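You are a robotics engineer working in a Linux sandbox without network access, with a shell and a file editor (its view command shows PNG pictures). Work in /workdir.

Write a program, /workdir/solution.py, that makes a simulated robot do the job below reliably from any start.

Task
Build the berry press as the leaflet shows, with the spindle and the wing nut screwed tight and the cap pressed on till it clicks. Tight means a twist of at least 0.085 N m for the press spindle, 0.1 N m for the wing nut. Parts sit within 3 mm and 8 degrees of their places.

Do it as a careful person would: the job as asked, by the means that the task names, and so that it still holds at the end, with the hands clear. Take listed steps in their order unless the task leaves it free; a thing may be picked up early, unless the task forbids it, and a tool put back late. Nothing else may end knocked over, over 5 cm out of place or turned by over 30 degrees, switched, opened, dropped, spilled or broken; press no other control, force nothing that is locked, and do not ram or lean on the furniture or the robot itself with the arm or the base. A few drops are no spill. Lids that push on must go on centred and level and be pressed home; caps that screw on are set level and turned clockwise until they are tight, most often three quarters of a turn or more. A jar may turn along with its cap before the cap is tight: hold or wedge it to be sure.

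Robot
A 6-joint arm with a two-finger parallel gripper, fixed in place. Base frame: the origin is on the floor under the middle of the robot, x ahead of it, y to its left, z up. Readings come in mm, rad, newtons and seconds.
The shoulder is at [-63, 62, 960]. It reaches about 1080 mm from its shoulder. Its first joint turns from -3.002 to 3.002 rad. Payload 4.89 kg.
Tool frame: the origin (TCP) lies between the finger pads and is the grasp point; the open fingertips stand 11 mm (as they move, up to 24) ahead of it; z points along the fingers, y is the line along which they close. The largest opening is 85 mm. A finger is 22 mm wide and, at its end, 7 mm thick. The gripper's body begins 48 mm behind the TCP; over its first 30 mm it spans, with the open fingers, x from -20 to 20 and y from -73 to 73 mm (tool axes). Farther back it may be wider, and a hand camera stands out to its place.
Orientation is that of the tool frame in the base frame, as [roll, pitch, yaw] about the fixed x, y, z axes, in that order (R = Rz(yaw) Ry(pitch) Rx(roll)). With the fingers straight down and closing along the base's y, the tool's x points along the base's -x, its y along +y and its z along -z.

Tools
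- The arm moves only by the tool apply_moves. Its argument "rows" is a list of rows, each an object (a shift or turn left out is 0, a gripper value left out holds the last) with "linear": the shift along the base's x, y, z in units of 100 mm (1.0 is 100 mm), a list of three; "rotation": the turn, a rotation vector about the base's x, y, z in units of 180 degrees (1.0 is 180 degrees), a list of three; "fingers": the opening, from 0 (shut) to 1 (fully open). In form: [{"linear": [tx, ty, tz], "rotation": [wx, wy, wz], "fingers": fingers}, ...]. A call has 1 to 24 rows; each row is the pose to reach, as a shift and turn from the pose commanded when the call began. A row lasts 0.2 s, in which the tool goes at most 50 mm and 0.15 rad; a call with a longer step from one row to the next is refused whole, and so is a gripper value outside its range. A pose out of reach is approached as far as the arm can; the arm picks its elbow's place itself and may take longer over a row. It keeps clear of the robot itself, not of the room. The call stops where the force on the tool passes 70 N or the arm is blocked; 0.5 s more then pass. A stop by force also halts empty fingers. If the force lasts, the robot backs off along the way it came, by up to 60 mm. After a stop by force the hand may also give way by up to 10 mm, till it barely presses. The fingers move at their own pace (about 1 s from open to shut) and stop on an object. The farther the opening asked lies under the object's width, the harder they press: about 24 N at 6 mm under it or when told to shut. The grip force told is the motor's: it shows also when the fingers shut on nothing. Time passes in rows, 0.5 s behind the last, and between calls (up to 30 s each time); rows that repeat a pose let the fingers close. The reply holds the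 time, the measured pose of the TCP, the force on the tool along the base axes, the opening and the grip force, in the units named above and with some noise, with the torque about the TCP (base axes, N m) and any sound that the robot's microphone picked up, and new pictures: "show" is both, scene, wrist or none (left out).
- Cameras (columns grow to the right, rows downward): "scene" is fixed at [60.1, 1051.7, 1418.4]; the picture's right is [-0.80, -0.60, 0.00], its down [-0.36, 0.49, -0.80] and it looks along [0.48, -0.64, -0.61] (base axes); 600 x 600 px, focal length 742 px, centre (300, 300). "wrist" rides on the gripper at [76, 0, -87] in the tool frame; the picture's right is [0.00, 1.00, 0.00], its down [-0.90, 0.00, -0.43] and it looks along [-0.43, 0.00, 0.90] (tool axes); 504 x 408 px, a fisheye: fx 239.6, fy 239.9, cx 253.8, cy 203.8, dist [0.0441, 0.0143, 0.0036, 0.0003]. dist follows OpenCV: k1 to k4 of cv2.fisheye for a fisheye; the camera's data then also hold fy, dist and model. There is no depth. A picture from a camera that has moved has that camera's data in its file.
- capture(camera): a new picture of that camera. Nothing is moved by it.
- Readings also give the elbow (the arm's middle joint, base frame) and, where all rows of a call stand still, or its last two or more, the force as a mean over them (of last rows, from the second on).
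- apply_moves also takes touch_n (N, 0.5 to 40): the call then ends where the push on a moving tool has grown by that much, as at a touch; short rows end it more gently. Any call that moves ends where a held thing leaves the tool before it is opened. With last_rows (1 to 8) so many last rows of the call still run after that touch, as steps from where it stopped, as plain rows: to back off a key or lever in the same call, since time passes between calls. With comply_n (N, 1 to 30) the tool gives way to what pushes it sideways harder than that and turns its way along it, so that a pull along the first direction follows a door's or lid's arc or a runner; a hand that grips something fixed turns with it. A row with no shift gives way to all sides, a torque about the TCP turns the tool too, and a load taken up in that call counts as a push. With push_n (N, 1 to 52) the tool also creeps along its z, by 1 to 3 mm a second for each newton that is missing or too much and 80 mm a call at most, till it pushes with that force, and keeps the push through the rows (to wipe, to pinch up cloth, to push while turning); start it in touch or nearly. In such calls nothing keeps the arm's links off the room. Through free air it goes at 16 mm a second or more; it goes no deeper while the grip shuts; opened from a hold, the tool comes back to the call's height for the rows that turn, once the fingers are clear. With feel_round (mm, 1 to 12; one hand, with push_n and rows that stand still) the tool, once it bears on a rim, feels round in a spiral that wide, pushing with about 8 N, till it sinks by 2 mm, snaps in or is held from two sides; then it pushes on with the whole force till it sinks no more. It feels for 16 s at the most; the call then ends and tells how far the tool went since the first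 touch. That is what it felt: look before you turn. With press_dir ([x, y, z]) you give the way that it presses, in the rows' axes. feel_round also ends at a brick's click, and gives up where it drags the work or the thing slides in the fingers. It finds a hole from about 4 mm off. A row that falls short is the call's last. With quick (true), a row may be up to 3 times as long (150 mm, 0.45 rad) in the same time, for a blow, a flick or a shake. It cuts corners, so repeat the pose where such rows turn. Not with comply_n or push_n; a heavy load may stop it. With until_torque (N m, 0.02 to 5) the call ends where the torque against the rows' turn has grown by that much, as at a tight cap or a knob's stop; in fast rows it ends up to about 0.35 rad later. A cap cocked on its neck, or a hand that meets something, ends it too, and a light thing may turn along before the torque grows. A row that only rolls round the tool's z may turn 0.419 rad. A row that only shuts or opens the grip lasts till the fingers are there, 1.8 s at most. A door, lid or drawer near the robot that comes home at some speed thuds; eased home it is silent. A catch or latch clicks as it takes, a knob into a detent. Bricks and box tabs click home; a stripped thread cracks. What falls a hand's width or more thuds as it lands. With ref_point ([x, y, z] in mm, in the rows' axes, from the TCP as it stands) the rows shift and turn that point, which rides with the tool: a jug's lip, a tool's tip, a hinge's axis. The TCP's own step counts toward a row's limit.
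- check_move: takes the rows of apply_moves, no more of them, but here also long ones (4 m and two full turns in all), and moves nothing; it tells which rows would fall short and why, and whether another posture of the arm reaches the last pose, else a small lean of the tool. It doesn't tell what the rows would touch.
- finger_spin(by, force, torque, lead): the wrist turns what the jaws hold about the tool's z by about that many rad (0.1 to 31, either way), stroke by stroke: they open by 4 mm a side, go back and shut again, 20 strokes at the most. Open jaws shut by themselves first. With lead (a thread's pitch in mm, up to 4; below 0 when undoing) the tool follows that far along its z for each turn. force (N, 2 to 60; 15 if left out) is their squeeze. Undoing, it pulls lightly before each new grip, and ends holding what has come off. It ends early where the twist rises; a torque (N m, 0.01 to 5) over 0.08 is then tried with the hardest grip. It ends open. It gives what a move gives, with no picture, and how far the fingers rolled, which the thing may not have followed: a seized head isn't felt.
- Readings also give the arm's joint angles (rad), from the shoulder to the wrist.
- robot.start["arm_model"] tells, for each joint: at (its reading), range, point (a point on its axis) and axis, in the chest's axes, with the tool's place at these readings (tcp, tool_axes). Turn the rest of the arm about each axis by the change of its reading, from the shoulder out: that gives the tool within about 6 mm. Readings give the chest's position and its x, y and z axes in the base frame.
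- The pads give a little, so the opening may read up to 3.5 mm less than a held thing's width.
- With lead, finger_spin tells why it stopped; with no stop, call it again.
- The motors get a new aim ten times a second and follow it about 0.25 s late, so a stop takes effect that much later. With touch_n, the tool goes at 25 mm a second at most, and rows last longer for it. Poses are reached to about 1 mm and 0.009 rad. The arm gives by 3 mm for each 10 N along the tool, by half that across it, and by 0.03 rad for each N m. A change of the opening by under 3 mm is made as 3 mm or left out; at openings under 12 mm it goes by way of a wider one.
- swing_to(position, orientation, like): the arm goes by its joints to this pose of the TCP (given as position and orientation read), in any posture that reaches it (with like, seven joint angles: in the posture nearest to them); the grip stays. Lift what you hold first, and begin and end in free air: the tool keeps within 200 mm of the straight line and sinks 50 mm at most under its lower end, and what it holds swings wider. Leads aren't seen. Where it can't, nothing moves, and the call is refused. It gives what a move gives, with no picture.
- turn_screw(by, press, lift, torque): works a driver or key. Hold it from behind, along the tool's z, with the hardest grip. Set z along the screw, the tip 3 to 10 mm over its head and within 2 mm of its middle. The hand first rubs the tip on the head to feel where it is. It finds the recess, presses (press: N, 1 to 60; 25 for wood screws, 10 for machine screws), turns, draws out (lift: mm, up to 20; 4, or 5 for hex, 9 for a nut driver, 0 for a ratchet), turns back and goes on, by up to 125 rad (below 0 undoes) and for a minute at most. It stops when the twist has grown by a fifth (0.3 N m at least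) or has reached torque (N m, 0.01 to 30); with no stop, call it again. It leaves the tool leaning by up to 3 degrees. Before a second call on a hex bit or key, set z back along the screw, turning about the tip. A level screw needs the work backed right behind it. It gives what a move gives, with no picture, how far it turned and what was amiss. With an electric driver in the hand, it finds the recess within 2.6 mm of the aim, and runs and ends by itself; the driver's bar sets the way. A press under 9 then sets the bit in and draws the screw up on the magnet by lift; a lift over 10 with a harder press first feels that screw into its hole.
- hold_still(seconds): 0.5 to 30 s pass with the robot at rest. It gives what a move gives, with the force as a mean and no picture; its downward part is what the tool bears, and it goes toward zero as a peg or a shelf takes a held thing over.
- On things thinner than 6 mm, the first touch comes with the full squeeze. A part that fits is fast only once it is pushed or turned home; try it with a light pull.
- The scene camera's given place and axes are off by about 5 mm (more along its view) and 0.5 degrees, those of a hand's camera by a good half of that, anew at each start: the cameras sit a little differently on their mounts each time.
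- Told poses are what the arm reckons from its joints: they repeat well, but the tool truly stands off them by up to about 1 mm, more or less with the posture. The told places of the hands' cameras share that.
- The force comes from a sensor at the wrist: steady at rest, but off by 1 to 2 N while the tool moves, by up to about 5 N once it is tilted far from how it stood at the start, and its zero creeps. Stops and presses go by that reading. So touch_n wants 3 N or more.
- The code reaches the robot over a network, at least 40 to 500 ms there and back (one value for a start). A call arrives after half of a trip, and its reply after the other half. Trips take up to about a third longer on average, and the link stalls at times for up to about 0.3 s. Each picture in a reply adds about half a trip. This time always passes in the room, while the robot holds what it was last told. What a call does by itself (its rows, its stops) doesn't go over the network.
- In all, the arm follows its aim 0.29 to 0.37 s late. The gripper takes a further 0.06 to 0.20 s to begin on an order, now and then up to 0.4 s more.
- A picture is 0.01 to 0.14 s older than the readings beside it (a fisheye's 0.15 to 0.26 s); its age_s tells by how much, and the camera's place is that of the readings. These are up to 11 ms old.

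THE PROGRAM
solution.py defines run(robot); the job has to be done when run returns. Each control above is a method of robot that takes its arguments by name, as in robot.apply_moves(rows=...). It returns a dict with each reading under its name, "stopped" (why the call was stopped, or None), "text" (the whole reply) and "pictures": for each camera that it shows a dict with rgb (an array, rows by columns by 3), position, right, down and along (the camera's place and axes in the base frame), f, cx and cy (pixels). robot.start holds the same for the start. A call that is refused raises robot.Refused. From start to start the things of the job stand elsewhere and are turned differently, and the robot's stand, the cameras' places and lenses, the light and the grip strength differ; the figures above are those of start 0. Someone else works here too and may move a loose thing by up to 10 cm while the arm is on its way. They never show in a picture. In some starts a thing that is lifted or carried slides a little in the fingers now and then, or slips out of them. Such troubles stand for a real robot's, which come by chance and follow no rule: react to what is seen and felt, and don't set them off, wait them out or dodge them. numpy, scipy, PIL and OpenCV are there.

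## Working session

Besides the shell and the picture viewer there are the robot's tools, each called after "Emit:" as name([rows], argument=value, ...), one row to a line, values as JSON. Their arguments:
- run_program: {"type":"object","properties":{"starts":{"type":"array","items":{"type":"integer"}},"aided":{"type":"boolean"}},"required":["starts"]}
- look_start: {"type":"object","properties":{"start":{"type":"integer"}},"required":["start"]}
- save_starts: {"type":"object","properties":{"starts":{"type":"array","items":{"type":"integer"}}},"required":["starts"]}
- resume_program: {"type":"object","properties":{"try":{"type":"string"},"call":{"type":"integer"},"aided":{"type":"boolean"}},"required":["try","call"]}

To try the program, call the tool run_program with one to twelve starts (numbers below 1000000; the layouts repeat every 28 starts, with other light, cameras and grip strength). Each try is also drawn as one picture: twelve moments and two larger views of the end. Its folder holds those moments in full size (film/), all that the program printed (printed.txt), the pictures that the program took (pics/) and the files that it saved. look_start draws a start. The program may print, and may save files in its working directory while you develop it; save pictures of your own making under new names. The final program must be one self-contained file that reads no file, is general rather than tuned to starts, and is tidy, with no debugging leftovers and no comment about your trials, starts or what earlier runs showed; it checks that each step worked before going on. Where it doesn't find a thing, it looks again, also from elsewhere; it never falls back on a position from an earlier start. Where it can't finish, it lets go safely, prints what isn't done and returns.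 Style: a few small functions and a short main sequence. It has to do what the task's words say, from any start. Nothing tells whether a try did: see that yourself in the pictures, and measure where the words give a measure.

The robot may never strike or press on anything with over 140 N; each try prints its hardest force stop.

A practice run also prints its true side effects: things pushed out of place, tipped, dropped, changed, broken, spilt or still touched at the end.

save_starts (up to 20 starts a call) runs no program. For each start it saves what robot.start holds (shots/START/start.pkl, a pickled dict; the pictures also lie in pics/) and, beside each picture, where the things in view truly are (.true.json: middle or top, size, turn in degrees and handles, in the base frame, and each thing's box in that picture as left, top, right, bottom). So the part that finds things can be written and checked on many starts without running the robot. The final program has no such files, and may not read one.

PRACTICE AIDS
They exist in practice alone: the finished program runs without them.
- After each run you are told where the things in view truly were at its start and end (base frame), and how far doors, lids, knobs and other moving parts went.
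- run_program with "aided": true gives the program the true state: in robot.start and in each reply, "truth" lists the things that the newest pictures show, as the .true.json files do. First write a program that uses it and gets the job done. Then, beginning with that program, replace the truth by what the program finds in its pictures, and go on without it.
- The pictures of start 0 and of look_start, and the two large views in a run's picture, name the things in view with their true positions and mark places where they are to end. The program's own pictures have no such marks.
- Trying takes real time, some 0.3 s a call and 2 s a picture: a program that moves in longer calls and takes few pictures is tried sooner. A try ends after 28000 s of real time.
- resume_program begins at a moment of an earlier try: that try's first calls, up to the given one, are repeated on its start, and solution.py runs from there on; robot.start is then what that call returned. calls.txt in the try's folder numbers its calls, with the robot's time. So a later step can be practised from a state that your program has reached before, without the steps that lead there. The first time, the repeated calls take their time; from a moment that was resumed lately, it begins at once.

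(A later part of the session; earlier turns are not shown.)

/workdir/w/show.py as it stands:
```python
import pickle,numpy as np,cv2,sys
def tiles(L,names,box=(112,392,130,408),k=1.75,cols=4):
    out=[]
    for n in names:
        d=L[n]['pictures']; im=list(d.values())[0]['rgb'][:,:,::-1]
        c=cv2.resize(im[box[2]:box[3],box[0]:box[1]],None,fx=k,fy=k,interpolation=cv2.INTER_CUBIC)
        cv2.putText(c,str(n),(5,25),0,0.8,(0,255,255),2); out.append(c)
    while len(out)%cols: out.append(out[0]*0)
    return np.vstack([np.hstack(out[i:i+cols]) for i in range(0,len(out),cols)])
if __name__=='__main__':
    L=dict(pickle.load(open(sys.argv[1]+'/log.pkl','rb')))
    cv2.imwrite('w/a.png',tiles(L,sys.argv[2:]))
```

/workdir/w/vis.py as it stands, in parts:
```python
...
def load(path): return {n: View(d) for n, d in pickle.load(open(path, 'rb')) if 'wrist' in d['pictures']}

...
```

```bash
cd /workdir; cat runs/009_start18/printed.txt | grep -v RESYNC | cut -c1-150 | head -24; python3 w/show.py runs/009_start18 sp0 plateheld plateon b1held b2after washheld washafter nutover
```

```text
plate grip p [604.7, 260.4, 825.2] err [-0.3  0.4  0.4] [-1. -1.  2.] F [-0.28, -0.38, -0.17] T [-0.01, -0.04, 0.05] o 29.2 32.0  
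held p [604.7, 260.3, 1005.2] err [-0.3  0.3  0.4] [-2. -0.  2.] F [-0.8, -0.4, -1.4] T [0.06, -0.12, 0.02] o 29.2 31.7  
plate down p [414.0, 553.1, 865.1] err [0. 0. 0.] [0. 0. 0.] F [-0.9, 0.1, 0.3] T [-0.02, -0.14, 0.02] o 29.2 32.0 stopped in row 22: the force on the
   bottom 790.25
b1 grip p [499.6, 354.8, 774.6] err [-0.4 -0.2 -0.4] [4. 2. 5.] F [-0.8, -0.13, 0.35] T [0.03, -0.12, 0.03] o 28.1 31.9  
held p [500.0, 354.5, 955.2] err [ 0.  -0.5  0.2] [4. 2. 5.] F [-0.9, 0.0, -0.9] T [0.0, -0.13, 0.0] o 28.1 31.0  
b1 down p [414.4, 552.3, 874.8] err [0. 0. 0.] [0. 0. 0.] F [-0.4, 0.1, 0.2] T [0.02, -0.07, 0.03] o 28.1 31.4 stopped in row 3: the force on the tool
   bottom 849.78
b2 grip p [394.5, 367.4, 774.7] err [-0.5  0.4 -0.3] [-1.  1.  2.] F [-0.65, 0.15, 0.09] T [-0.06, -0.1, 0.02] o 28.1 31.8  
held p [394.7, 367.1, 954.7] err [-0.3  0.1 -0.3] [-3.  2.  2.] F [-0.8, -0.3, -0.4] T [0.04, -0.11, 0.01] o 28.1 32.1  
b2 down p [413.8, 553.2, 888.9] err [0. 0. 0.] [0. 0. 0.] F [-0.7, -0.1, 0.5] T [0.02, -0.09, 0.03] o 28.1 31.8 stopped in row 21: the force on the to
   bottom 863.88
wash grip p [499.4, 264.8, 774.3] err [-0.6 -0.2 -0.2] [ 2.  0. -1.] F [-0.53, -0.37, 0.68] T [0.02, -0.05, 0.04] o 27.1 32.0  
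held p [499.3, 264.3, 954.9] err [-0.7 -0.7  0.4] [ 2.  0. -1.] F [-0.9, 0.0, -0.7] T [-0.01, -0.13, 0.01] o 27.1 31.8  
wash down p [414.1, 552.1, 902.4] err [0. 0. 0.] [0. 0. 0.] F [-0.7, -0.7, 0.3] T [0.13, -0.12, 0.02] o 27.1 32.0 stopped in row 16: the force on the 
   bottom 877.88
nut grip p [484.6, 120.8, 768.9] err [-0.1  0.4 -0.1] [-1.  1. -1.] F [-0.92, -0.22, -0.01] T [-0.02, -0.14, -0.02] o 0.0 25.4  
held p [484.7, 120.6, 957.5] err [0.  0.2 0.3] [-1.  1. -1.] F [-0.8, 0.2, -0.7] T [0.0, -0.11, -0.03] o 0.0 26.5  
nut down p [414.6, 553.3, 936.9] err [0. 0. 0.] [0. 0. 0.] F [-0.7, -0.5, 0.5] T [0.04, -0.12, 0.04] o 0.0 25.6 stopped in row 5: the force on the too
   bottom 909.71
turn p [414.4, 552.6, 937.1] err [0.  0.  1.5] [ 2. -2.  6.] F [-1.0, -0.7, 4.1] T [-0.02, -0.04, 0.03] o 0.0 22.2  
turn p [414.4, 552.9, 937.1] err [0.  0.  1.5] [-1. -4.  0.] F [-2.0, -0.7, 6.6] T [-0.03, -0.11, 0.03] o 0.0 21.6  
turn p [414.5, 552.5, 937.1] err [0.  0.  1.5] [-1. -4.  3.] F [-1.2, -0.9, 4.1] T [0.0, -0.07, 0.02] o 0.0 21.8  
turn p [414.4, 552.5, 937.1] err [0.  0.  1.5] [-2. -3.  5.] F [-1.9, -2.4, 4.3] T [-0.08, -0.05, 0.02] o 0.0 22.6  
```

View /workdir/w/a.png

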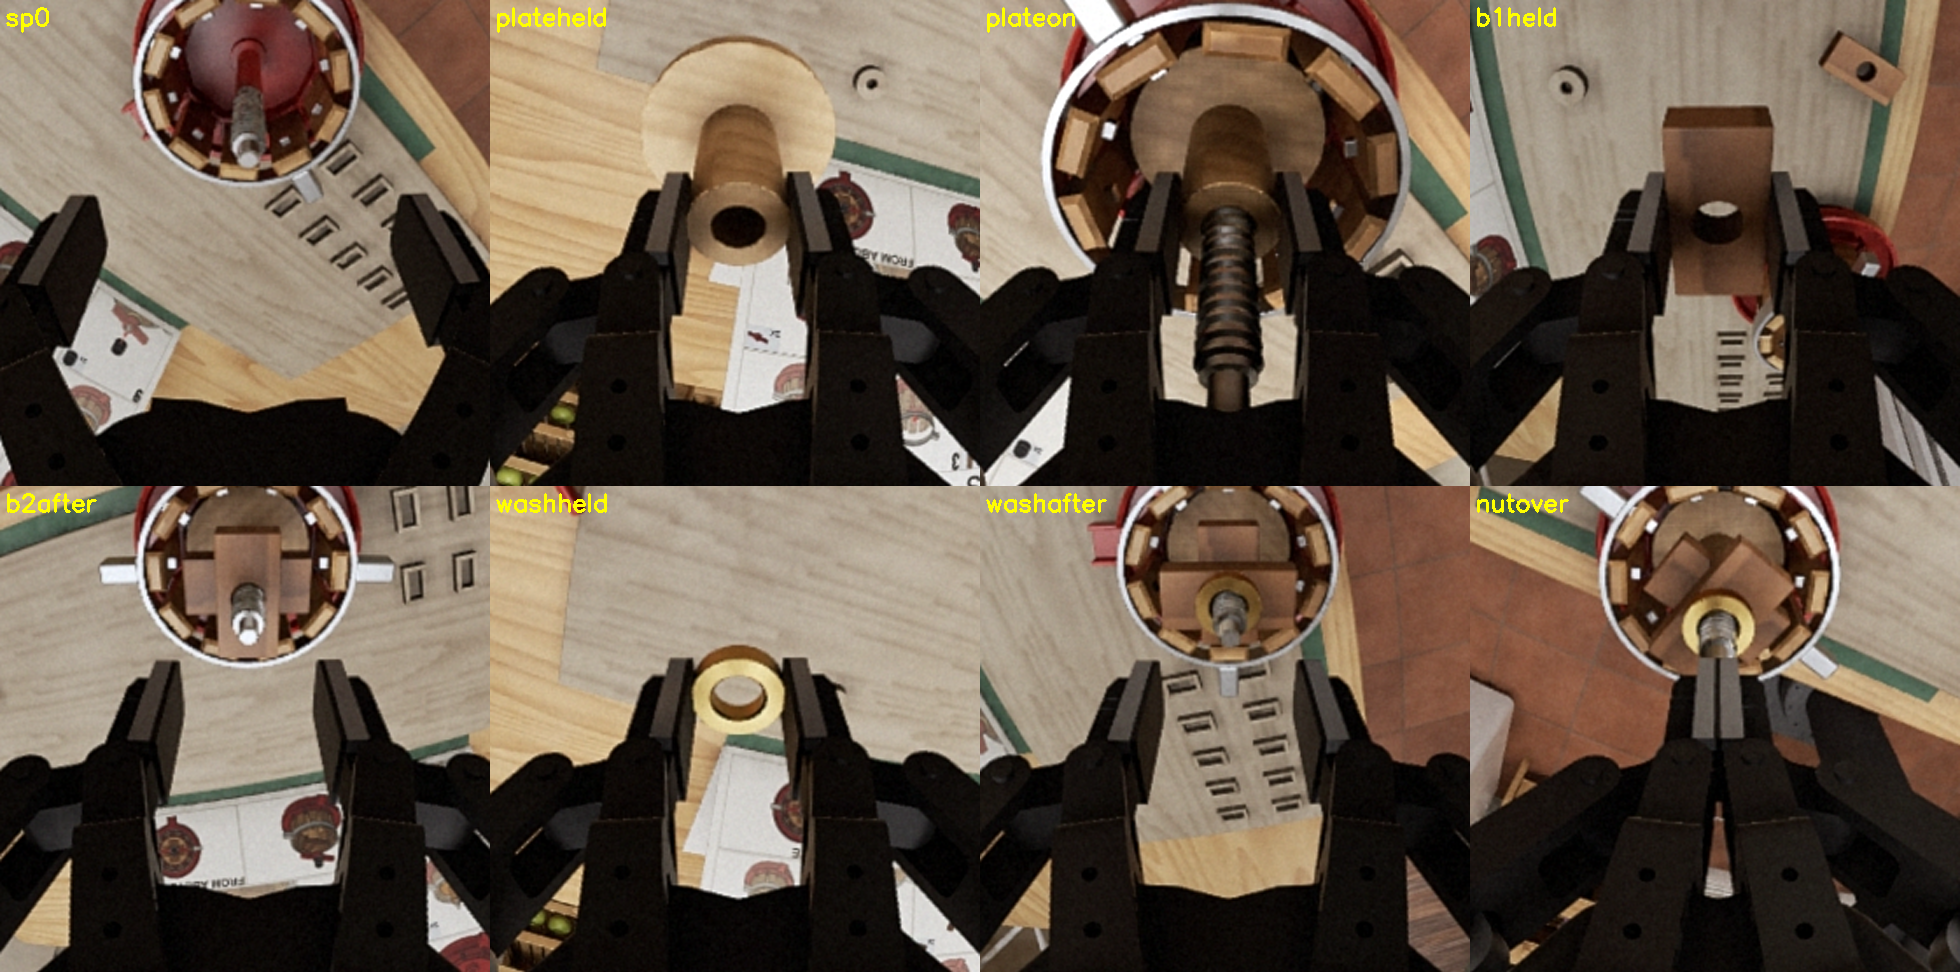

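```bash
cd /workdir; cat w/dev.py; ls runs w
```

```text
import numpy as np, pickle
from scipy.spatial.transform import Rotation as Rot

DOWN = np.diag([-1.0, 1.0, -1.0]); UP = np.array([0, 0, 1.0])
def rot(v): return Rot.from_rotvec(v).as_matrix()
def rotvec(R): return Rot.from_matrix(R).as_rotvec()
def Rz(a): return rot([0, 0, a])
def unit(v): return np.asarray(v, float) / np.linalg.norm(v)
def wrap(a): return (a + np.pi) % (2 * np.pi) - np.pi
def tool(yaw, lean=(0, 0, 0)): return rot(lean) @ Rz(yaw) @ DOWN
def split(R):
    axis = np.cross(-UP, R[:, 2]); s = np.linalg.norm(axis)
    lean = axis / max(s, 1e-9) * np.arctan2(s, -R[2, 2])
    F = rot(-lean) @ R @ DOWN
    return np.arctan2(F[1, 0], F[0, 0]), lean
def bearing(p):
    x, y = p[0] - 60, p[1]
    return np.arctan2(y, x) - np.arcsin(min(133.3 / np.hypot(x, y), 1))
def posture(p, R):
    w = p - 242 * R[:, 2]; b = bearing(w)
    side = np.array([-np.sin(b), np.cos(b), 0]); out = unit(np.cross(R[:, 2], side))
    return np.linalg.norm(w - 99.7 * out - 133.3 * side - [60, 0, 960]), np.arctan2(out @ R[:, 1], -out @ R[:, 0])
class Arm:
    def __init__(s, robot):
        s.r = robot; s.log = []; s.read(robot.start); s.p, s.R = s.mp, s.mR
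    def read(s, reply):
        s.last = reply; s.mp = np.array(reply['position']); s.mR = Rot.from_euler('xyz', reply['orientation']).as_matrix()
        return reply
    def go(s, p, R=None, fingers=None, step=45, rest=1, **kw):
        p = np.array(p, float); R = s.R if R is None else R
        (y0, l0), (y1, l1) = split(s.R), split(R)
        y0 = bearing(s.p) + wrap(y0 - bearing(s.p)); y1 = bearing(p) + wrap(y1 - bearing(p))
        n = max(1, int(np.ceil(max(np.linalg.norm(p - s.p) / step, np.hypot(y1 - y0, np.linalg.norm(l1 - l0)) / 0.135))))
        path = [(s.p + (p - s.p) * t, tool(y0 + (y1 - y0) * t, l0 + (l1 - l0) * t)) for t in np.arange(1, n + 1) / n]
        path += [path[-1]] * rest
        for k in range(0, len(path), 22):
            rows = []
            for q, Q in path[k:k + 22]:
                row = dict(linear=list((q - s.p) / 100), rotation=list(rotvec(Q @ s.R.T) / np.pi))
                if fingers is not None: row['fingers'] = fingers / 85
                rows.append(row)
            s.read(s.r.apply_moves(rows=rows, **kw)); s.p, s.R = q, Q
            if s.last['stopped'] or np.linalg.norm(s.mp - s.p) > 15 or np.linalg.norm(rotvec(s.mR @ s.R.T)) > 0.04:
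                print("RESYNC", str(s.last["stopped"])[:60], (s.mp - s.p).round(1)); s.p, s.R = s.mp, s.mR; break
        return s.last
    def shot(s, name, cam='wrist'):
        r = s.r.capture(camera=cam)
        s.log.append((name, dict(s.last, pictures=r['pictures'], cmd=(s.p.copy(), s.R.copy()))))
        return r
    def save(s): pickle.dump(s.log, open('log.pkl', 'wb'))
    def tell(s, tag=''):
        r = s.last
        print(tag, 'p', r['position'], 'err', (s.mp - s.p).round(1), (1000 * rotvec(s.mR @ s.R.T)).round(), 'F', r.get('mean force', r['wrist_force']), 'T', r['torque'], 'o', r['opening'], r['grip_force'], r['stopped'] or '', r.get('sound', ''))
def scene_xy(robot, u, v, z):
    c = robot.start['pictures']['scene']
    r = c['along'] + c['right'] * (u - c['cx']) / c['f'] + c['down'] * (v - c['cy']) / c['f']
    return (c['position'] + r * (z - c['position'][2]) / r[2])[:2]
def around(p, yaw, tilt): return tool(yaw, Rz(yaw) @ [0, -tilt, 0])
def tip(o): return np.interp(o, [0, 20, 40, 60, 85], [24, 23.7, 22, 19, 11])
def near_yaw(p, yaw, period=np.pi): return bearing(p) + (yaw - bearing(p) + period / 2) % period - period / 2
pan = np.array([414.18, 552.65, 789]); pyaw = 1.3286
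def profile(a, z_to, limit=12, dz=2):
    while a.p[2] > z_to:
        a.go(a.p - [0, 0, dz], rest=0); F = a.last['wrist_force']
        print('   ', a.mp, F, a.last['torque'], a.last['opening'], a.last.get('sound', ''), a.last['text'].count('click'))
        if F[2] > limit: break
runs:
003_start0
004_start18
005_start18
006_start18
007_start18
008_start18
009_start18

w:
a.png
b.png
dev.py
leaf.png
m18.npy
sheet.py
sheet0.png
sheet12.png
sheet18.png
sheet24.png
sheet6.png
show.py
t1.py
t2.py
t3.py
t4.py
t5.py
t6.py
t7.py
t8.py
t9.py
vis.py
```

```bash
cd /workdir; cat w/vis.py; cat w/t7.py; cat w/show.py; diff <(cat w/dev.py) solution.py; cat runs/009_start18/printed.txt
```

```text
import numpy as np, cv2, pickle
from scipy.spatial.transform import Rotation as Rot
from scipy.optimize import least_squares
from scipy.ndimage import map_coordinates
def rot(v): return Rot.from_rotvec(v).as_matrix()
def Rz(a): return rot([0,0,a])
class View:
    def __init__(s, d, cam='wrist'):
        c = d['pictures'][cam]; s.c = c; s.rgb = c['rgb']
        s.C0 = np.array(c['position']); s.A0 = Rot.from_matrix(np.column_stack([c['right'], c['down'], c['along']])).as_matrix()
        s.img = cv2.GaussianBlur(s.rgb.astype(np.float32), (0, 0), 0.6)
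        s.set(np.zeros(6)); s.d = d
    def set(s, m):
        s.C = s.C0 + s.A0 @ m[:3]; s.A = s.A0 @ rot(m[3:] / 100)
    def project(s, P):
        q = (P - s.C) @ s.A; c = s.c
        r = np.hypot(q[..., 0], q[..., 1]) + 1e-9; t = np.arctan2(r, q[..., 2])
        k = c['dist']; t2 = t * t
        d = t * (1 + t2 * (k[0] + t2 * (k[1] + t2 * (k[2] + t2 * k[3])))) / r
        return np.stack([c['cx'] + c['f'] * d * q[..., 0], c['cy'] + c['fy'] * d * q[..., 1]], -1)
    def sample(s, uv, img=None):
        uv = uv.astype(np.float32)
        return cv2.remap(s.img if img is None else img, uv[..., 0], uv[..., 1], cv2.INTER_CUBIC)
    def ortho(s, c, half, res=0.25, ex=(1,0,0), ey=(0,-1,0)):
        g = np.arange(-half, half, res); X, Y = np.meshgrid(g, g)
        P = np.array(c) + X[..., None] * np.array(ex) + Y[..., None] * np.array(ey)
        return s.sample(s.project(P), s.rgb)
def circle(r, z, n=36, c=(0, 0), a0=0, a1=2*np.pi, w=0):
    a = np.linspace(a0, a1, n, endpoint=False)
    return np.c_[c[0] + r * np.cos(a), c[1] + r * np.sin(a), np.full(n, z), -np.sin(a), np.cos(a), np.zeros(n), np.full(n, w)]
def line(p, q, n=5, w=0):
    p, q = np.array(p, float), np.array(q, float); t = (np.arange(n)[:, None] + 1) / (n + 1)
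    return np.c_[p + (q - p) * t, np.tile((q - p) / np.linalg.norm(q - p), (n, 1)), np.full(n, w)]
def place(M, R, t): return np.c_[M[:, :3] @ R.T + t, M[:, 3:6] @ R.T, M[:, 6:]]
def measure(v, M, reach):
    uv = v.project(M[:, :3]); t = v.project(M[:, :3] + 0.2 * M[:, 3:6]) - uv
    t /= np.linalg.norm(t, axis=1)[:, None]; n = np.c_[-t[:, 1], t[:, 0]]
    s = np.arange(-reach - 3, reach + 3.01, 0.25)
    prof = sum(v.sample(uv[:, None] + n[:, None] * s[None, :, None] + t[:, None] * o) for o in (-1, 0, 1)) / 3
    g = np.linalg.norm(prof[:, 12:-8] - prof[:, 8:-12], axis=2); s = s[10:-10]
    red = prof[..., 0]
    ridge = np.maximum(2 * red[:, 10:-10] - red[:, 20:] - red[:, :-20], 0) / 2
    g = np.where(M[:, 6:7] > 0, ridge, g)
    pk = (g[:, 1:-1] >= g[:, :-2]) & (g[:, 1:-1] > g[:, 2:])
    k = np.argmax(pk * g[:, 1:-1] * np.exp(-0.5 * (s[1:-1] / (0.6*reach)) ** 2), 1) + 1; i = np.arange(len(k))
    a, b, c = g[i, k - 1], g[i, k], g[i, k + 1]
    off = s[k] + 0.25 * np.clip(0.5 * (a - c) / np.minimum(a - 2 * b + c, -1e-6), -1, 1)
    ok = pk[i, k - 1] & (uv[:, 0] > 5) & (uv[:, 0] < 498) & (uv[:, 1] > 5) & (uv[:, 1] < 400) & ~((uv[:,1] > 228) & (abs(uv[:,0]-252) > 70)) & (uv[:,1]<330)
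    return uv + n * off[:, None], n, ok * np.minimum(b / 20, 1)
def fit(views, model, x0, reaches=(8, 5, 3, 2, 1.5), mount=None, prior=None):
    """model(x, view) -> world edge samples; mount: slice of x holding the mount"""
    x = np.array(x0, float)
    def setm(x):
        if mount is not None:
            for v in views: v.set(x[mount])
    for reach in reaches:
        setm(x); obs = [measure(v, model(x, v), reach) for v in views]
        def res(x):
            setm(x)
            r = [((v.project(model(x, v)[:, :3]) - o[0]) * o[1]).sum(1) * o[2] for v, o in zip(views, obs)]
            return np.concatenate(r + [(x - x0) * (0.003 if prior is None else prior)])
        sol = least_squares(res, x, loss='cauchy', f_scale=reach / 4, max_nfev=15); x = sol.x
    setm(x); r = res(x); w = np.concatenate([o[2] for o in obs])
    return x, np.median(abs(r[:len(w)][w > 0.5]))
def overlay(v, M, half=60, k=5, centre=None):
    uv = v.project(M[:, :3]); c = (uv.mean(0) if centre is None else centre).round()
    A = np.array([[k, 0, (half - c[0]) * k], [0, k, (half - c[1]) * k]], float)
    im = cv2.warpAffine(v.rgb[:, :, ::-1], A, (int(2 * half * k),) * 2, flags=cv2.INTER_CUBIC)
    for p in uv @ A[:, :2].T + A[:, 2]: cv2.circle(im, tuple(np.round(p * 16).astype(int)), 20, (0, 255, 0), -1, cv2.LINE_AA, 4)
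    return im
def load(path): return {n: View(d) for n, d in pickle.load(open(path, 'rb')) if 'wrist' in d['pictures']}

def tube(ro, ri, z0, z1): return ('tube', ro, ri, z0, z1)
def box(x0, x1, hy, z0, z1): return ('box', x0, x1, hy, z0, z1)
def inside(solids, P, m=0.15):
    r = np.hypot(P[..., 0], P[..., 1]); out = np.zeros(r.shape, bool)
    for s in solids:
        hit = (P[..., 2] > s[-2] + m) & (P[..., 2] < s[-1] - m)
        if s[0] == 'tube': hit &= (r < s[1] - m) & (r > s[2] + m if s[2] else True)
        else: hit &= (P[..., 0] > s[1] + m) & (P[..., 0] < s[2] - m) & (abs(P[..., 1]) < s[3] - m)
        out |= hit
    return out
def outline(solids, eye):
    E = []
    for s in solids:
        z0, z1 = s[-2:]
        if s[0] == 'tube':
            E += [circle(r, z, 28) for r in s[1:3] if r for z in (z0, z1)]
            a, d = np.arctan2(eye[1], eye[0]), np.arccos(min(s[1] / np.hypot(*eye[:2]), 1))
            for b in (a + d, a - d):
                x, y = s[1] * np.cos(b), s[1] * np.sin(b); E.append(line((x, y, z0), (x, y, z1), 6))
        else:
            _, x0, x1, h, z0, z1 = s
            for y in (-h, h):
                E += [line((x0, y, z), (x1, y, z), 6) for z in (z0, z1)] + [line((x, y, z0), (x, y, z1), 6) for x in (x0, x1)]
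            E += [line((x, -h, z), (x, h, z), 4) for x in (x0, x1) for z in (z0, z1)]
    return np.vstack(E)
def seen(solids, E, eye):
    d = eye - E[:, :3]; d /= np.linalg.norm(d, axis=1)[:, None]
    return ~inside(solids, E[:, None, :3] + d[:, None] * np.array([0.7, 1.5, 3, 5, 8, 12, 17, 23, 30, 40, 55])[:, None]).any(1)
import sys; sys.path.insert(0,'w')
from vis import *
np.set_printoptions(precision=2,suppress=True,linewidth=150)
V=load('runs/005_start18/log.pkl')
vs=[V[f'pan{i}'] for i in range(7)]
def model(x,v):
    ri,ro,hw,Ro,zr,Ri,rb,zb,rh=x[10:]
    s=np.vstack([line((ri,-hw,0),(ri,hw,0),4,1),line((ro,-hw,0),(ro,hw,0),4,1),line((ri,hw,0),(ro,hw,0),1,1),line((ri,-hw,0),(ro,-hw,0),1,1)])
    M=np.vstack([place(s,Rz(k*np.pi/5),0) for k in range(10)]+[circle(Ro,zr,60,a0=-1.3,a1=4.45),circle(Ri,zr,60,a0=-1.3,a1=4.45),circle(rb,zb,24),circle(rh,zb,16)])
    return place(M,Rz(x[3]/100),x[:3])
x0=np.r_[414.3,548.6,789,76*1.745,np.zeros(6),43.3,56.7,13,74,-5,70,12,-5,4.5]
pr=np.full(len(x0),0.003); pr[[13]]=0.1
x,e=fit(vs,model,x0,mount=slice(4,10),prior=pr,reaches=(8,5,3,2,2,1.5)); print(x,e)
np.save('w/m18.npy',x[4:10])
for v in vs:
    y,e=fit([v],lambda y,v:model(np.r_[y,x[4:]],v),x[:4],reaches=(2,1.5)); print(y,e)
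def g(n,box=(152,352,100,290),k=2.5):
    c=cv2.resize(V[n].rgb[box[2]:box[3],box[0]:box[1],::-1],None,fx=k,fy=k,interpolation=cv2.INTER_CUBIC)
    cv2.putText(c,n,(5,25),0,0.8,(0,255,255),2); return c
names=[['st1','st2','st3','pan5'],['cap2','cap3','nut2','nut3'],['sp2','sp3','wash2','plate1']]
cv2.imwrite('w/a.png',np.vstack([np.hstack([g(n) for n in r]) for r in names]))
import pickle,numpy as np,cv2,sys
def tiles(L,names,box=(112,392,130,408),k=1.75,cols=4):
    out=[]
    for n in names:
        d=L[n]['pictures']; im=list(d.values())[0]['rgb'][:,:,::-1]
        c=cv2.resize(im[box[2]:box[3],box[0]:box[1]],None,fx=k,fy=k,interpolation=cv2.INTER_CUBIC)
        cv2.putText(c,str(n),(5,25),0,0.8,(0,255,255),2); out.append(c)
    while len(out)%cols: out.append(out[0]*0)
    return np.vstack([np.hstack(out[i:i+cols]) for i in range(0,len(out),cols)])
if __name__=='__main__':
    L=dict(pickle.load(open(sys.argv[1]+'/log.pkl','rb')))
    cv2.imwrite('w/a.png',tiles(L,sys.argv[2:]))
66a67,93
> def run(robot):
>     a = Arm(robot)
>     a.go(a.p + [0, 0, 70]); a.go([pan[0], pan[1], 960], tool(bearing(pan)), fingers=85); a.shot('sp0')
>     a.go([pan[0], pan[1], 960], tool(bearing(pan) + 1.5)); a.shot('sp1')
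>     def carry(name, c, Rp, h, width, seat, yaw, Rt=None):
>         Rt = Rp @ DOWN
>         p = np.array(c) + Rp @ [0, 0, h + tip(width)]
>         a.go([a.p[0], a.p[1], 980]); a.go([p[0], p[1], 980], Rt, fingers=width + 16); a.go(p + 30 * Rp[:, 2]); a.shot(name + 'pre'); a.go(p); a.go(a.p, fingers=0); a.tell(name + ' grip')
>         a.shot(name + 'grip')
>         up = h + tip(width)
>         a.go(p + [0, 0, 15], step=8, rest=0); a.go([p[0], p[1], 930 + up]); a.tell('held'); a.shot(name + 'held')
>         a.go([pan[0], pan[1], 930 + up], tool(yaw)); a.go([pan[0], pan[1], 918 + up]); a.shot(name + 'over')
>         a.go([pan[0], pan[1], seat + up - 4], step=3, touch_n=4); a.tell(name + ' down'); print('   bottom', a.mp[2] - up); a.shot(name + 'on')
>         return up
>     def release(name, o):
>         a.go(a.p, fingers=o); a.go([pan[0], pan[1], 965]); a.shot(name + 'after')
>     carry('plate', (605, 260, 750), Rz(0.3), 52, 30, 784, bearing(pan)); release('plate', 42)
>     carry('b1', (500, 355, 750), Rz(np.pi / 2), 2, 28, 850, pyaw); release('b1', 40)
>     carry('b2', (395, 367, 750), Rz(np.radians(152 - 180)), 2, 28, 864, pyaw - np.pi / 2); release('b2', 40)
>     carry('wash', (500, 265, 750), Rz(0.3), 1.5, 28, 878, pyaw); release('wash', 40)
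>     Rn = Rz(-2.3084) @ rot([-0.1113, 0.1216, 0]) @ Rz(np.pi)
>     up = carry('nut', (484.67, 124.87, 742.2), Rn, 4, 26, 886, bearing(pan) + 2.8)
>     for i in range(14):
>         a.go(a.p, Rz(-0.4) @ a.R, push_n=5); a.p = a.mp - [0, 0, 1.5]; a.tell('turn')
>         if abs(a.last['torque'][2]) > 0.12: break
>     a.shot('nutturned'); a.shot('s', 'scene')
>     a.save()
plate grip p [604.7, 260.4, 825.2] err [-0.3  0.4  0.4] [-1. -1.  2.] F [-0.28, -0.38, -0.17] T [-0.01, -0.04, 0.05] o 29.2 32.0  
held p [604.7, 260.3, 1005.2] err [-0.3  0.3  0.4] [-2. -0.  2.] F [-0.8, -0.4, -1.4] T [0.06, -0.12, 0.02] o 29.2 31.7  
RESYNC stopped in row 22: the force on the tool changed by as much  [-0.2  0.5  4.2]
plate down p [414.0, 553.1, 865.1] err [0. 0. 0.] [0. 0. 0.] F [-0.9, 0.1, 0.3] T [-0.02, -0.14, 0.02] o 29.2 32.0 stopped in row 22: the force on the tool changed by as much as was asked; the commanded pose now lies on the row's line, as far along as the tool got 
   bottom 790.25
b1 grip p [499.6, 354.8, 774.6] err [-0.4 -0.2 -0.4] [4. 2. 5.] F [-0.8, -0.13, 0.35] T [0.03, -0.12, 0.03] o 28.1 31.9  
held p [500.0, 354.5, 955.2] err [ 0.  -0.5  0.2] [4. 2. 5.] F [-0.9, 0.0, -0.9] T [0.0, -0.13, 0.0] o 28.1 31.0  
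RESYNC stopped in row 3: the force on the tool changed by as much a [ 0.2 -0.4  3.8]
b1 down p [414.4, 552.3, 874.8] err [0. 0. 0.] [0. 0. 0.] F [-0.4, 0.1, 0.2] T [0.02, -0.07, 0.03] o 28.1 31.4 stopped in row 3: the force on the tool changed by as much as was asked; the commanded pose now lies on the row's line, as far along as the tool got 
   bottom 849.78
b2 grip p [394.5, 367.4, 774.7] err [-0.5  0.4 -0.3] [-1.  1.  2.] F [-0.65, 0.15, 0.09] T [-0.06, -0.1, 0.02] o 28.1 31.8  
held p [394.7, 367.1, 954.7] err [-0.3  0.1 -0.3] [-3.  2.  2.] F [-0.8, -0.3, -0.4] T [0.04, -0.11, 0.01] o 28.1 32.1  
RESYNC stopped in row 21: the force on the tool changed by as much  [-0.4  0.6  3.9]
b2 down p [413.8, 553.2, 888.9] err [0. 0. 0.] [0. 0. 0.] F [-0.7, -0.1, 0.5] T [0.02, -0.09, 0.03] o 28.1 31.8 stopped in row 21: the force on the tool changed by as much as was asked; the commanded pose now lies on the row's line, as far along as the tool got 
   bottom 863.88
wash grip p [499.4, 264.8, 774.3] err [-0.6 -0.2 -0.2] [ 2.  0. -1.] F [-0.53, -0.37, 0.68] T [0.02, -0.05, 0.04] o 27.1 32.0  
held p [499.3, 264.3, 954.9] err [-0.7 -0.7  0.4] [ 2.  0. -1.] F [-0.9, 0.0, -0.7] T [-0.01, -0.13, 0.01] o 27.1 31.8  
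RESYNC stopped in row 16: the force on the tool changed by as much  [-0.1 -0.5  3.9]
wash down p [414.1, 552.1, 902.4] err [0. 0. 0.] [0. 0. 0.] F [-0.7, -0.7, 0.3] T [0.13, -0.12, 0.02] o 27.1 32.0 stopped in row 16: the force on the tool changed by as much as was asked; the commanded pose now lies on the row's line, as far along as the tool got 
   bottom 877.88
nut grip p [484.6, 120.8, 768.9] err [-0.1  0.4 -0.1] [-1.  1. -1.] F [-0.92, -0.22, -0.01] T [-0.02, -0.14, -0.02] o 0.0 25.4  
held p [484.7, 120.6, 957.5] err [0.  0.2 0.3] [-1.  1. -1.] F [-0.8, 0.2, -0.7] T [0.0, -0.11, -0.03] o 0.0 26.5  
RESYNC stopped in row 5: the force on the tool changed by as much a [ 0.4  0.6 27.7]
nut down p [414.6, 553.3, 936.9] err [0. 0. 0.] [0. 0. 0.] F [-0.7, -0.5, 0.5] T [0.04, -0.12, 0.04] o 0.0 25.6 stopped in row 5: the force on the tool changed by as much as was asked; the commanded pose now lies on the row's line, as far along as the tool got 
   bottom 909.71
turn p [414.4, 552.6, 937.1] err [0.  0.  1.5] [ 2. -2.  6.] F [-1.0, -0.7, 4.1] T [-0.02, -0.04, 0.03] o 0.0 22.2  
turn p [414.4, 552.9, 937.1] err [0.  0.  1.5] [-1. -4.  0.] F [-2.0, -0.7, 6.6] T [-0.03, -0.11, 0.03] o 0.0 21.6  
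turn p [414.5, 552.5, 937.1] err [0.  0.  1.5] [-1. -4.  3.] F [-1.2, -0.9, 4.1] T [0.0, -0.07, 0.02] o 0.0 21.8  
turn p [414.4, 552.5, 937.1] err [0.  0.  1.5] [-2. -3.  5.] F [-1.9, -2.4, 4.3] T [-0.08, -0.05, 0.02] o 0.0 22.6  
turn p [414.5, 552.6, 937.1] err [0.  0.  1.5] [-0.  1.  2.] F [-1.5, -0.8, 4.1] T [-0.01, -0.11, 0.02] o 0.0 22.1  
turn p [414.4, 552.7, 937.2] err [0.  0.  1.5] [ 2.  0. -2.] F [-0.8, -0.8, 4.7] T [0.04, -0.05, 0.04] o 0.0 25.7  
turn p [414.1, 552.9, 937.1] err [0.  0.  1.5] [-4.  1. -3.] F [-1.4, -0.5, 4.5] T [0.01, -0.08, 0.02] o 0.0 21.8  
turn p [414.3, 553.3, 937.1] err [0.  0.  1.5] [0. 0. 3.] F [-0.9, -0.9, 6.7] T [0.04, -0.08, 0.04] o 0.0 21.9  
turn p [414.6, 553.1, 937.1] err [0.  0.  1.5] [ 1. -2. -1.] F [-1.2, -0.2, 5.0] T [-0.02, -0.11, 0.02] o 0.0 22.0  
turn p [414.6, 552.8, 937.1] err [0.  0.  1.5] [-0. -4.  2.] F [-0.9, -0.6, 4.9] T [-0.01, -0.09, 0.02] o 0.0 21.6  
turn p [414.4, 552.3, 937.0] err [0.  0.  1.5] [ 1. -4. -1.] F [-0.9, -0.4, 4.9] T [0.03, -0.08, 0.03] o 0.0 22.4  
turn p [414.3, 552.5, 937.0] err [0.  0.  1.5] [-2. -4.  2.] F [-1.8, -2.3, 4.9] T [-0.02, -0.05, 0.02] o 0.0 22.1  
turn p [414.4, 552.3, 937.0] err [0.  0.  1.5] [-2. -3. -3.] F [-1.4, -0.5, 6.9] T [-0.05, -0.04, 0.01] o 0.0 21.1  
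turn p [414.3, 552.5, 937.1] err [0.  0.  1.5] [-0. -1.  1.] F [-1.1, -0.6, 4.9] T [0.05, -0.1, 0.02] o 0.0 25.8  
```

```bash
cd /workdir; python3 - <<'E'
import pickle,cv2,numpy as np
L=dict(pickle.load(open('runs/009_start18/log.pkl','rb')))
L5=dict(pickle.load(open('runs/005_start18/log.pkl','rb')))
print(L.keys(), L5.keys())
ims=[L['nutpre'],L['nutgrip'],L['washpre'],L5['nut2']]
ims=[cv2.resize(d['pictures']['wrist']['rgb'][:,:,::-1],None,fx=1.5,fy=1.5) for d in ims]
cv2.imwrite('w/a.png',np.vstack([np.hstack(ims[:2]),np.hstack(ims[2:])]))
E
ls runs/009_start18; cat runs/009_start18/*.txt | tail -30 | cut -c1-200
```

```text
dict_keys(['sp0', 'sp1', 'platepre', 'plategrip', 'plateheld', 'plateover', 'plateon', 'plateafter', 'b1pre', 'b1grip', 'b1held', 'b1over', 'b1on', 'b1after', 'b2pre', 'b2grip', 'b2held', 'b2over', 'b2on', 'b2after', 'washpre', 'washgrip', 'washheld', 'washover', 'washon', 'washafter', 'nutpre', 'nutgrip', 'nutheld', 'nutover', 'nuton', 'nutturned', 's']) dict_keys(['pan0', 'pan1', 'pan2', 'pan3', 'pan4', 'pan5', 'pan6', 'st0', 'st1', 'st2', 'st3', 'st4', 'blk0', 'blk1', 'blk2', 'blk3', 'wash0', 'wash1', 'wash2', 'wash3', 'cap0', 'cap1', 'cap2', 'cap3', 'cap4', 'nut0', 'nut1', 'nut2', 'nut3', 'nut4', 'plate0', 'plate1', 'plate2', 'plate3', 'sp0', 'sp1', 'sp2', 'sp3', 'sp4', 'hoop0', 'hoop1', 'hoop2'])
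calls.txt
film
film.png
log.pkl
pics
printed.txt
solution.py
   bottom 849.78
b2 grip p [394.5, 367.4, 774.7] err [-0.5  0.4 -0.3] [-1.  1.  2.] F [-0.65, 0.15, 0.09] T [-0.06, -0.1, 0.02] o 28.1 31.8  
held p [394.7, 367.1, 954.7] err [-0.3  0.1 -0.3] [-3.  2.  2.] F [-0.8, -0.3, -0.4] T [0.04, -0.11, 0.01] o 28.1 32.1  
RESYNC stopped in row 21: the force on the tool changed by as much  [-0.4  0.6  3.9]
b2 down p [413.8, 553.2, 888.9] err [0. 0. 0.] [0. 0. 0.] F [-0.7, -0.1, 0.5] T [0.02, -0.09, 0.03] o 28.1 31.8 stopped in row 21: the force on the tool changed by as much as was asked; the commanded 
   bottom 863.88
wash grip p [499.4, 264.8, 774.3] err [-0.6 -0.2 -0.2] [ 2.  0. -1.] F [-0.53, -0.37, 0.68] T [0.02, -0.05, 0.04] o 27.1 32.0  
held p [499.3, 264.3, 954.9] err [-0.7 -0.7  0.4] [ 2.  0. -1.] F [-0.9, 0.0, -0.7] T [-0.01, -0.13, 0.01] o 27.1 31.8  
RESYNC stopped in row 16: the force on the tool changed by as much  [-0.1 -0.5  3.9]
wash down p [414.1, 552.1, 902.4] err [0. 0. 0.] [0. 0. 0.] F [-0.7, -0.7, 0.3] T [0.13, -0.12, 0.02] o 27.1 32.0 stopped in row 16: the force on the tool changed by as much as was asked; the commande
   bottom 877.88
nut grip p [484.6, 120.8, 768.9] err [-0.1  0.4 -0.1] [-1.  1. -1.] F [-0.92, -0.22, -0.01] T [-0.02, -0.14, -0.02] o 0.0 25.4  
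held p [484.7, 120.6, 957.5] err [0.  0.2 0.3] [-1.  1. -1.] F [-0.8, 0.2, -0.7] T [0.0, -0.11, -0.03] o 0.0 26.5  
RESYNC stopped in row 5: the force on the tool changed by as much a [ 0.4  0.6 27.7]
nut down p [414.6, 553.3, 936.9] err [0. 0. 0.] [0. 0. 0.] F [-0.7, -0.5, 0.5] T [0.04, -0.12, 0.04] o 0.0 25.6 stopped in row 5: the force on the tool changed by as much as was asked; the commanded p
   bottom 909.71
turn p [414.4, 552.6, 937.1] err [0.  0.  1.5] [ 2. -2.  6.] F [-1.0, -0.7, 4.1] T [-0.02, -0.04, 0.03] o 0.0 22.2  
turn p [414.4, 552.9, 937.1] err [0.  0.  1.5] [-1. -4.  0.] F [-2.0, -0.7, 6.6] T [-0.03, -0.11, 0.03] o 0.0 21.6  
turn p [414.5, 552.5, 937.1] err [0.  0.  1.5] [-1. -4.  3.] F [-1.2, -0.9, 4.1] T [0.0, -0.07, 0.02] o 0.0 21.8  
turn p [414.4, 552.5, 937.1] err [0.  0.  1.5] [-2. -3.  5.] F [-1.9, -2.4, 4.3] T [-0.08, -0.05, 0.02] o 0.0 22.6  
turn p [414.5, 552.6, 937.1] err [0.  0.  1.5] [-0.  1.  2.] F [-1.5, -0.8, 4.1] T [-0.01, -0.11, 0.02] o 0.0 22.1  
turn p [414.4, 552.7, 937.2] err [0.  0.  1.5] [ 2.  0. -2.] F [-0.8, -0.8, 4.7] T [0.04, -0.05, 0.04] o 0.0 25.7  
turn p [414.1, 552.9, 937.1] err [0.  0.  1.5] [-4.  1. -3.] F [-1.4, -0.5, 4.5] T [0.01, -0.08, 0.02] o 0.0 21.8  
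turn p [414.3, 553.3, 937.1] err [0.  0.  1.5] [0. 0. 3.] F [-0.9, -0.9, 6.7] T [0.04, -0.08, 0.04] o 0.0 21.9  
turn p [414.6, 553.1, 937.1] err [0.  0.  1.5] [ 1. -2. -1.] F [-1.2, -0.2, 5.0] T [-0.02, -0.11, 0.02] o 0.0 22.0  
turn p [414.6, 552.8, 937.1] err [0.  0.  1.5] [-0. -4.  2.] F [-0.9, -0.6, 4.9] T [-0.01, -0.09, 0.02] o 0.0 21.6  
turn p [414.4, 552.3, 937.0] err [0.  0.  1.5] [ 1. -4. -1.] F [-0.9, -0.4, 4.9] T [0.03, -0.08, 0.03] o 0.0 22.4  
turn p [414.3, 552.5, 937.0] err [0.  0.  1.5] [-2. -4.  2.] F [-1.8, -2.3, 4.9] T [-0.02, -0.05, 0.02] o 0.0 22.1  
turn p [414.4, 552.3, 937.0] err [0.  0.  1.5] [-2. -3. -3.] F [-1.4, -0.5, 6.9] T [-0.05, -0.04, 0.01] o 0.0 21.1  
turn p [414.3, 552.5, 937.1] err [0.  0.  1.5] [-0. -1.  1.] F [-1.1, -0.6, 4.9] T [0.05, -0.1, 0.02] o 0.0 25.8  
```

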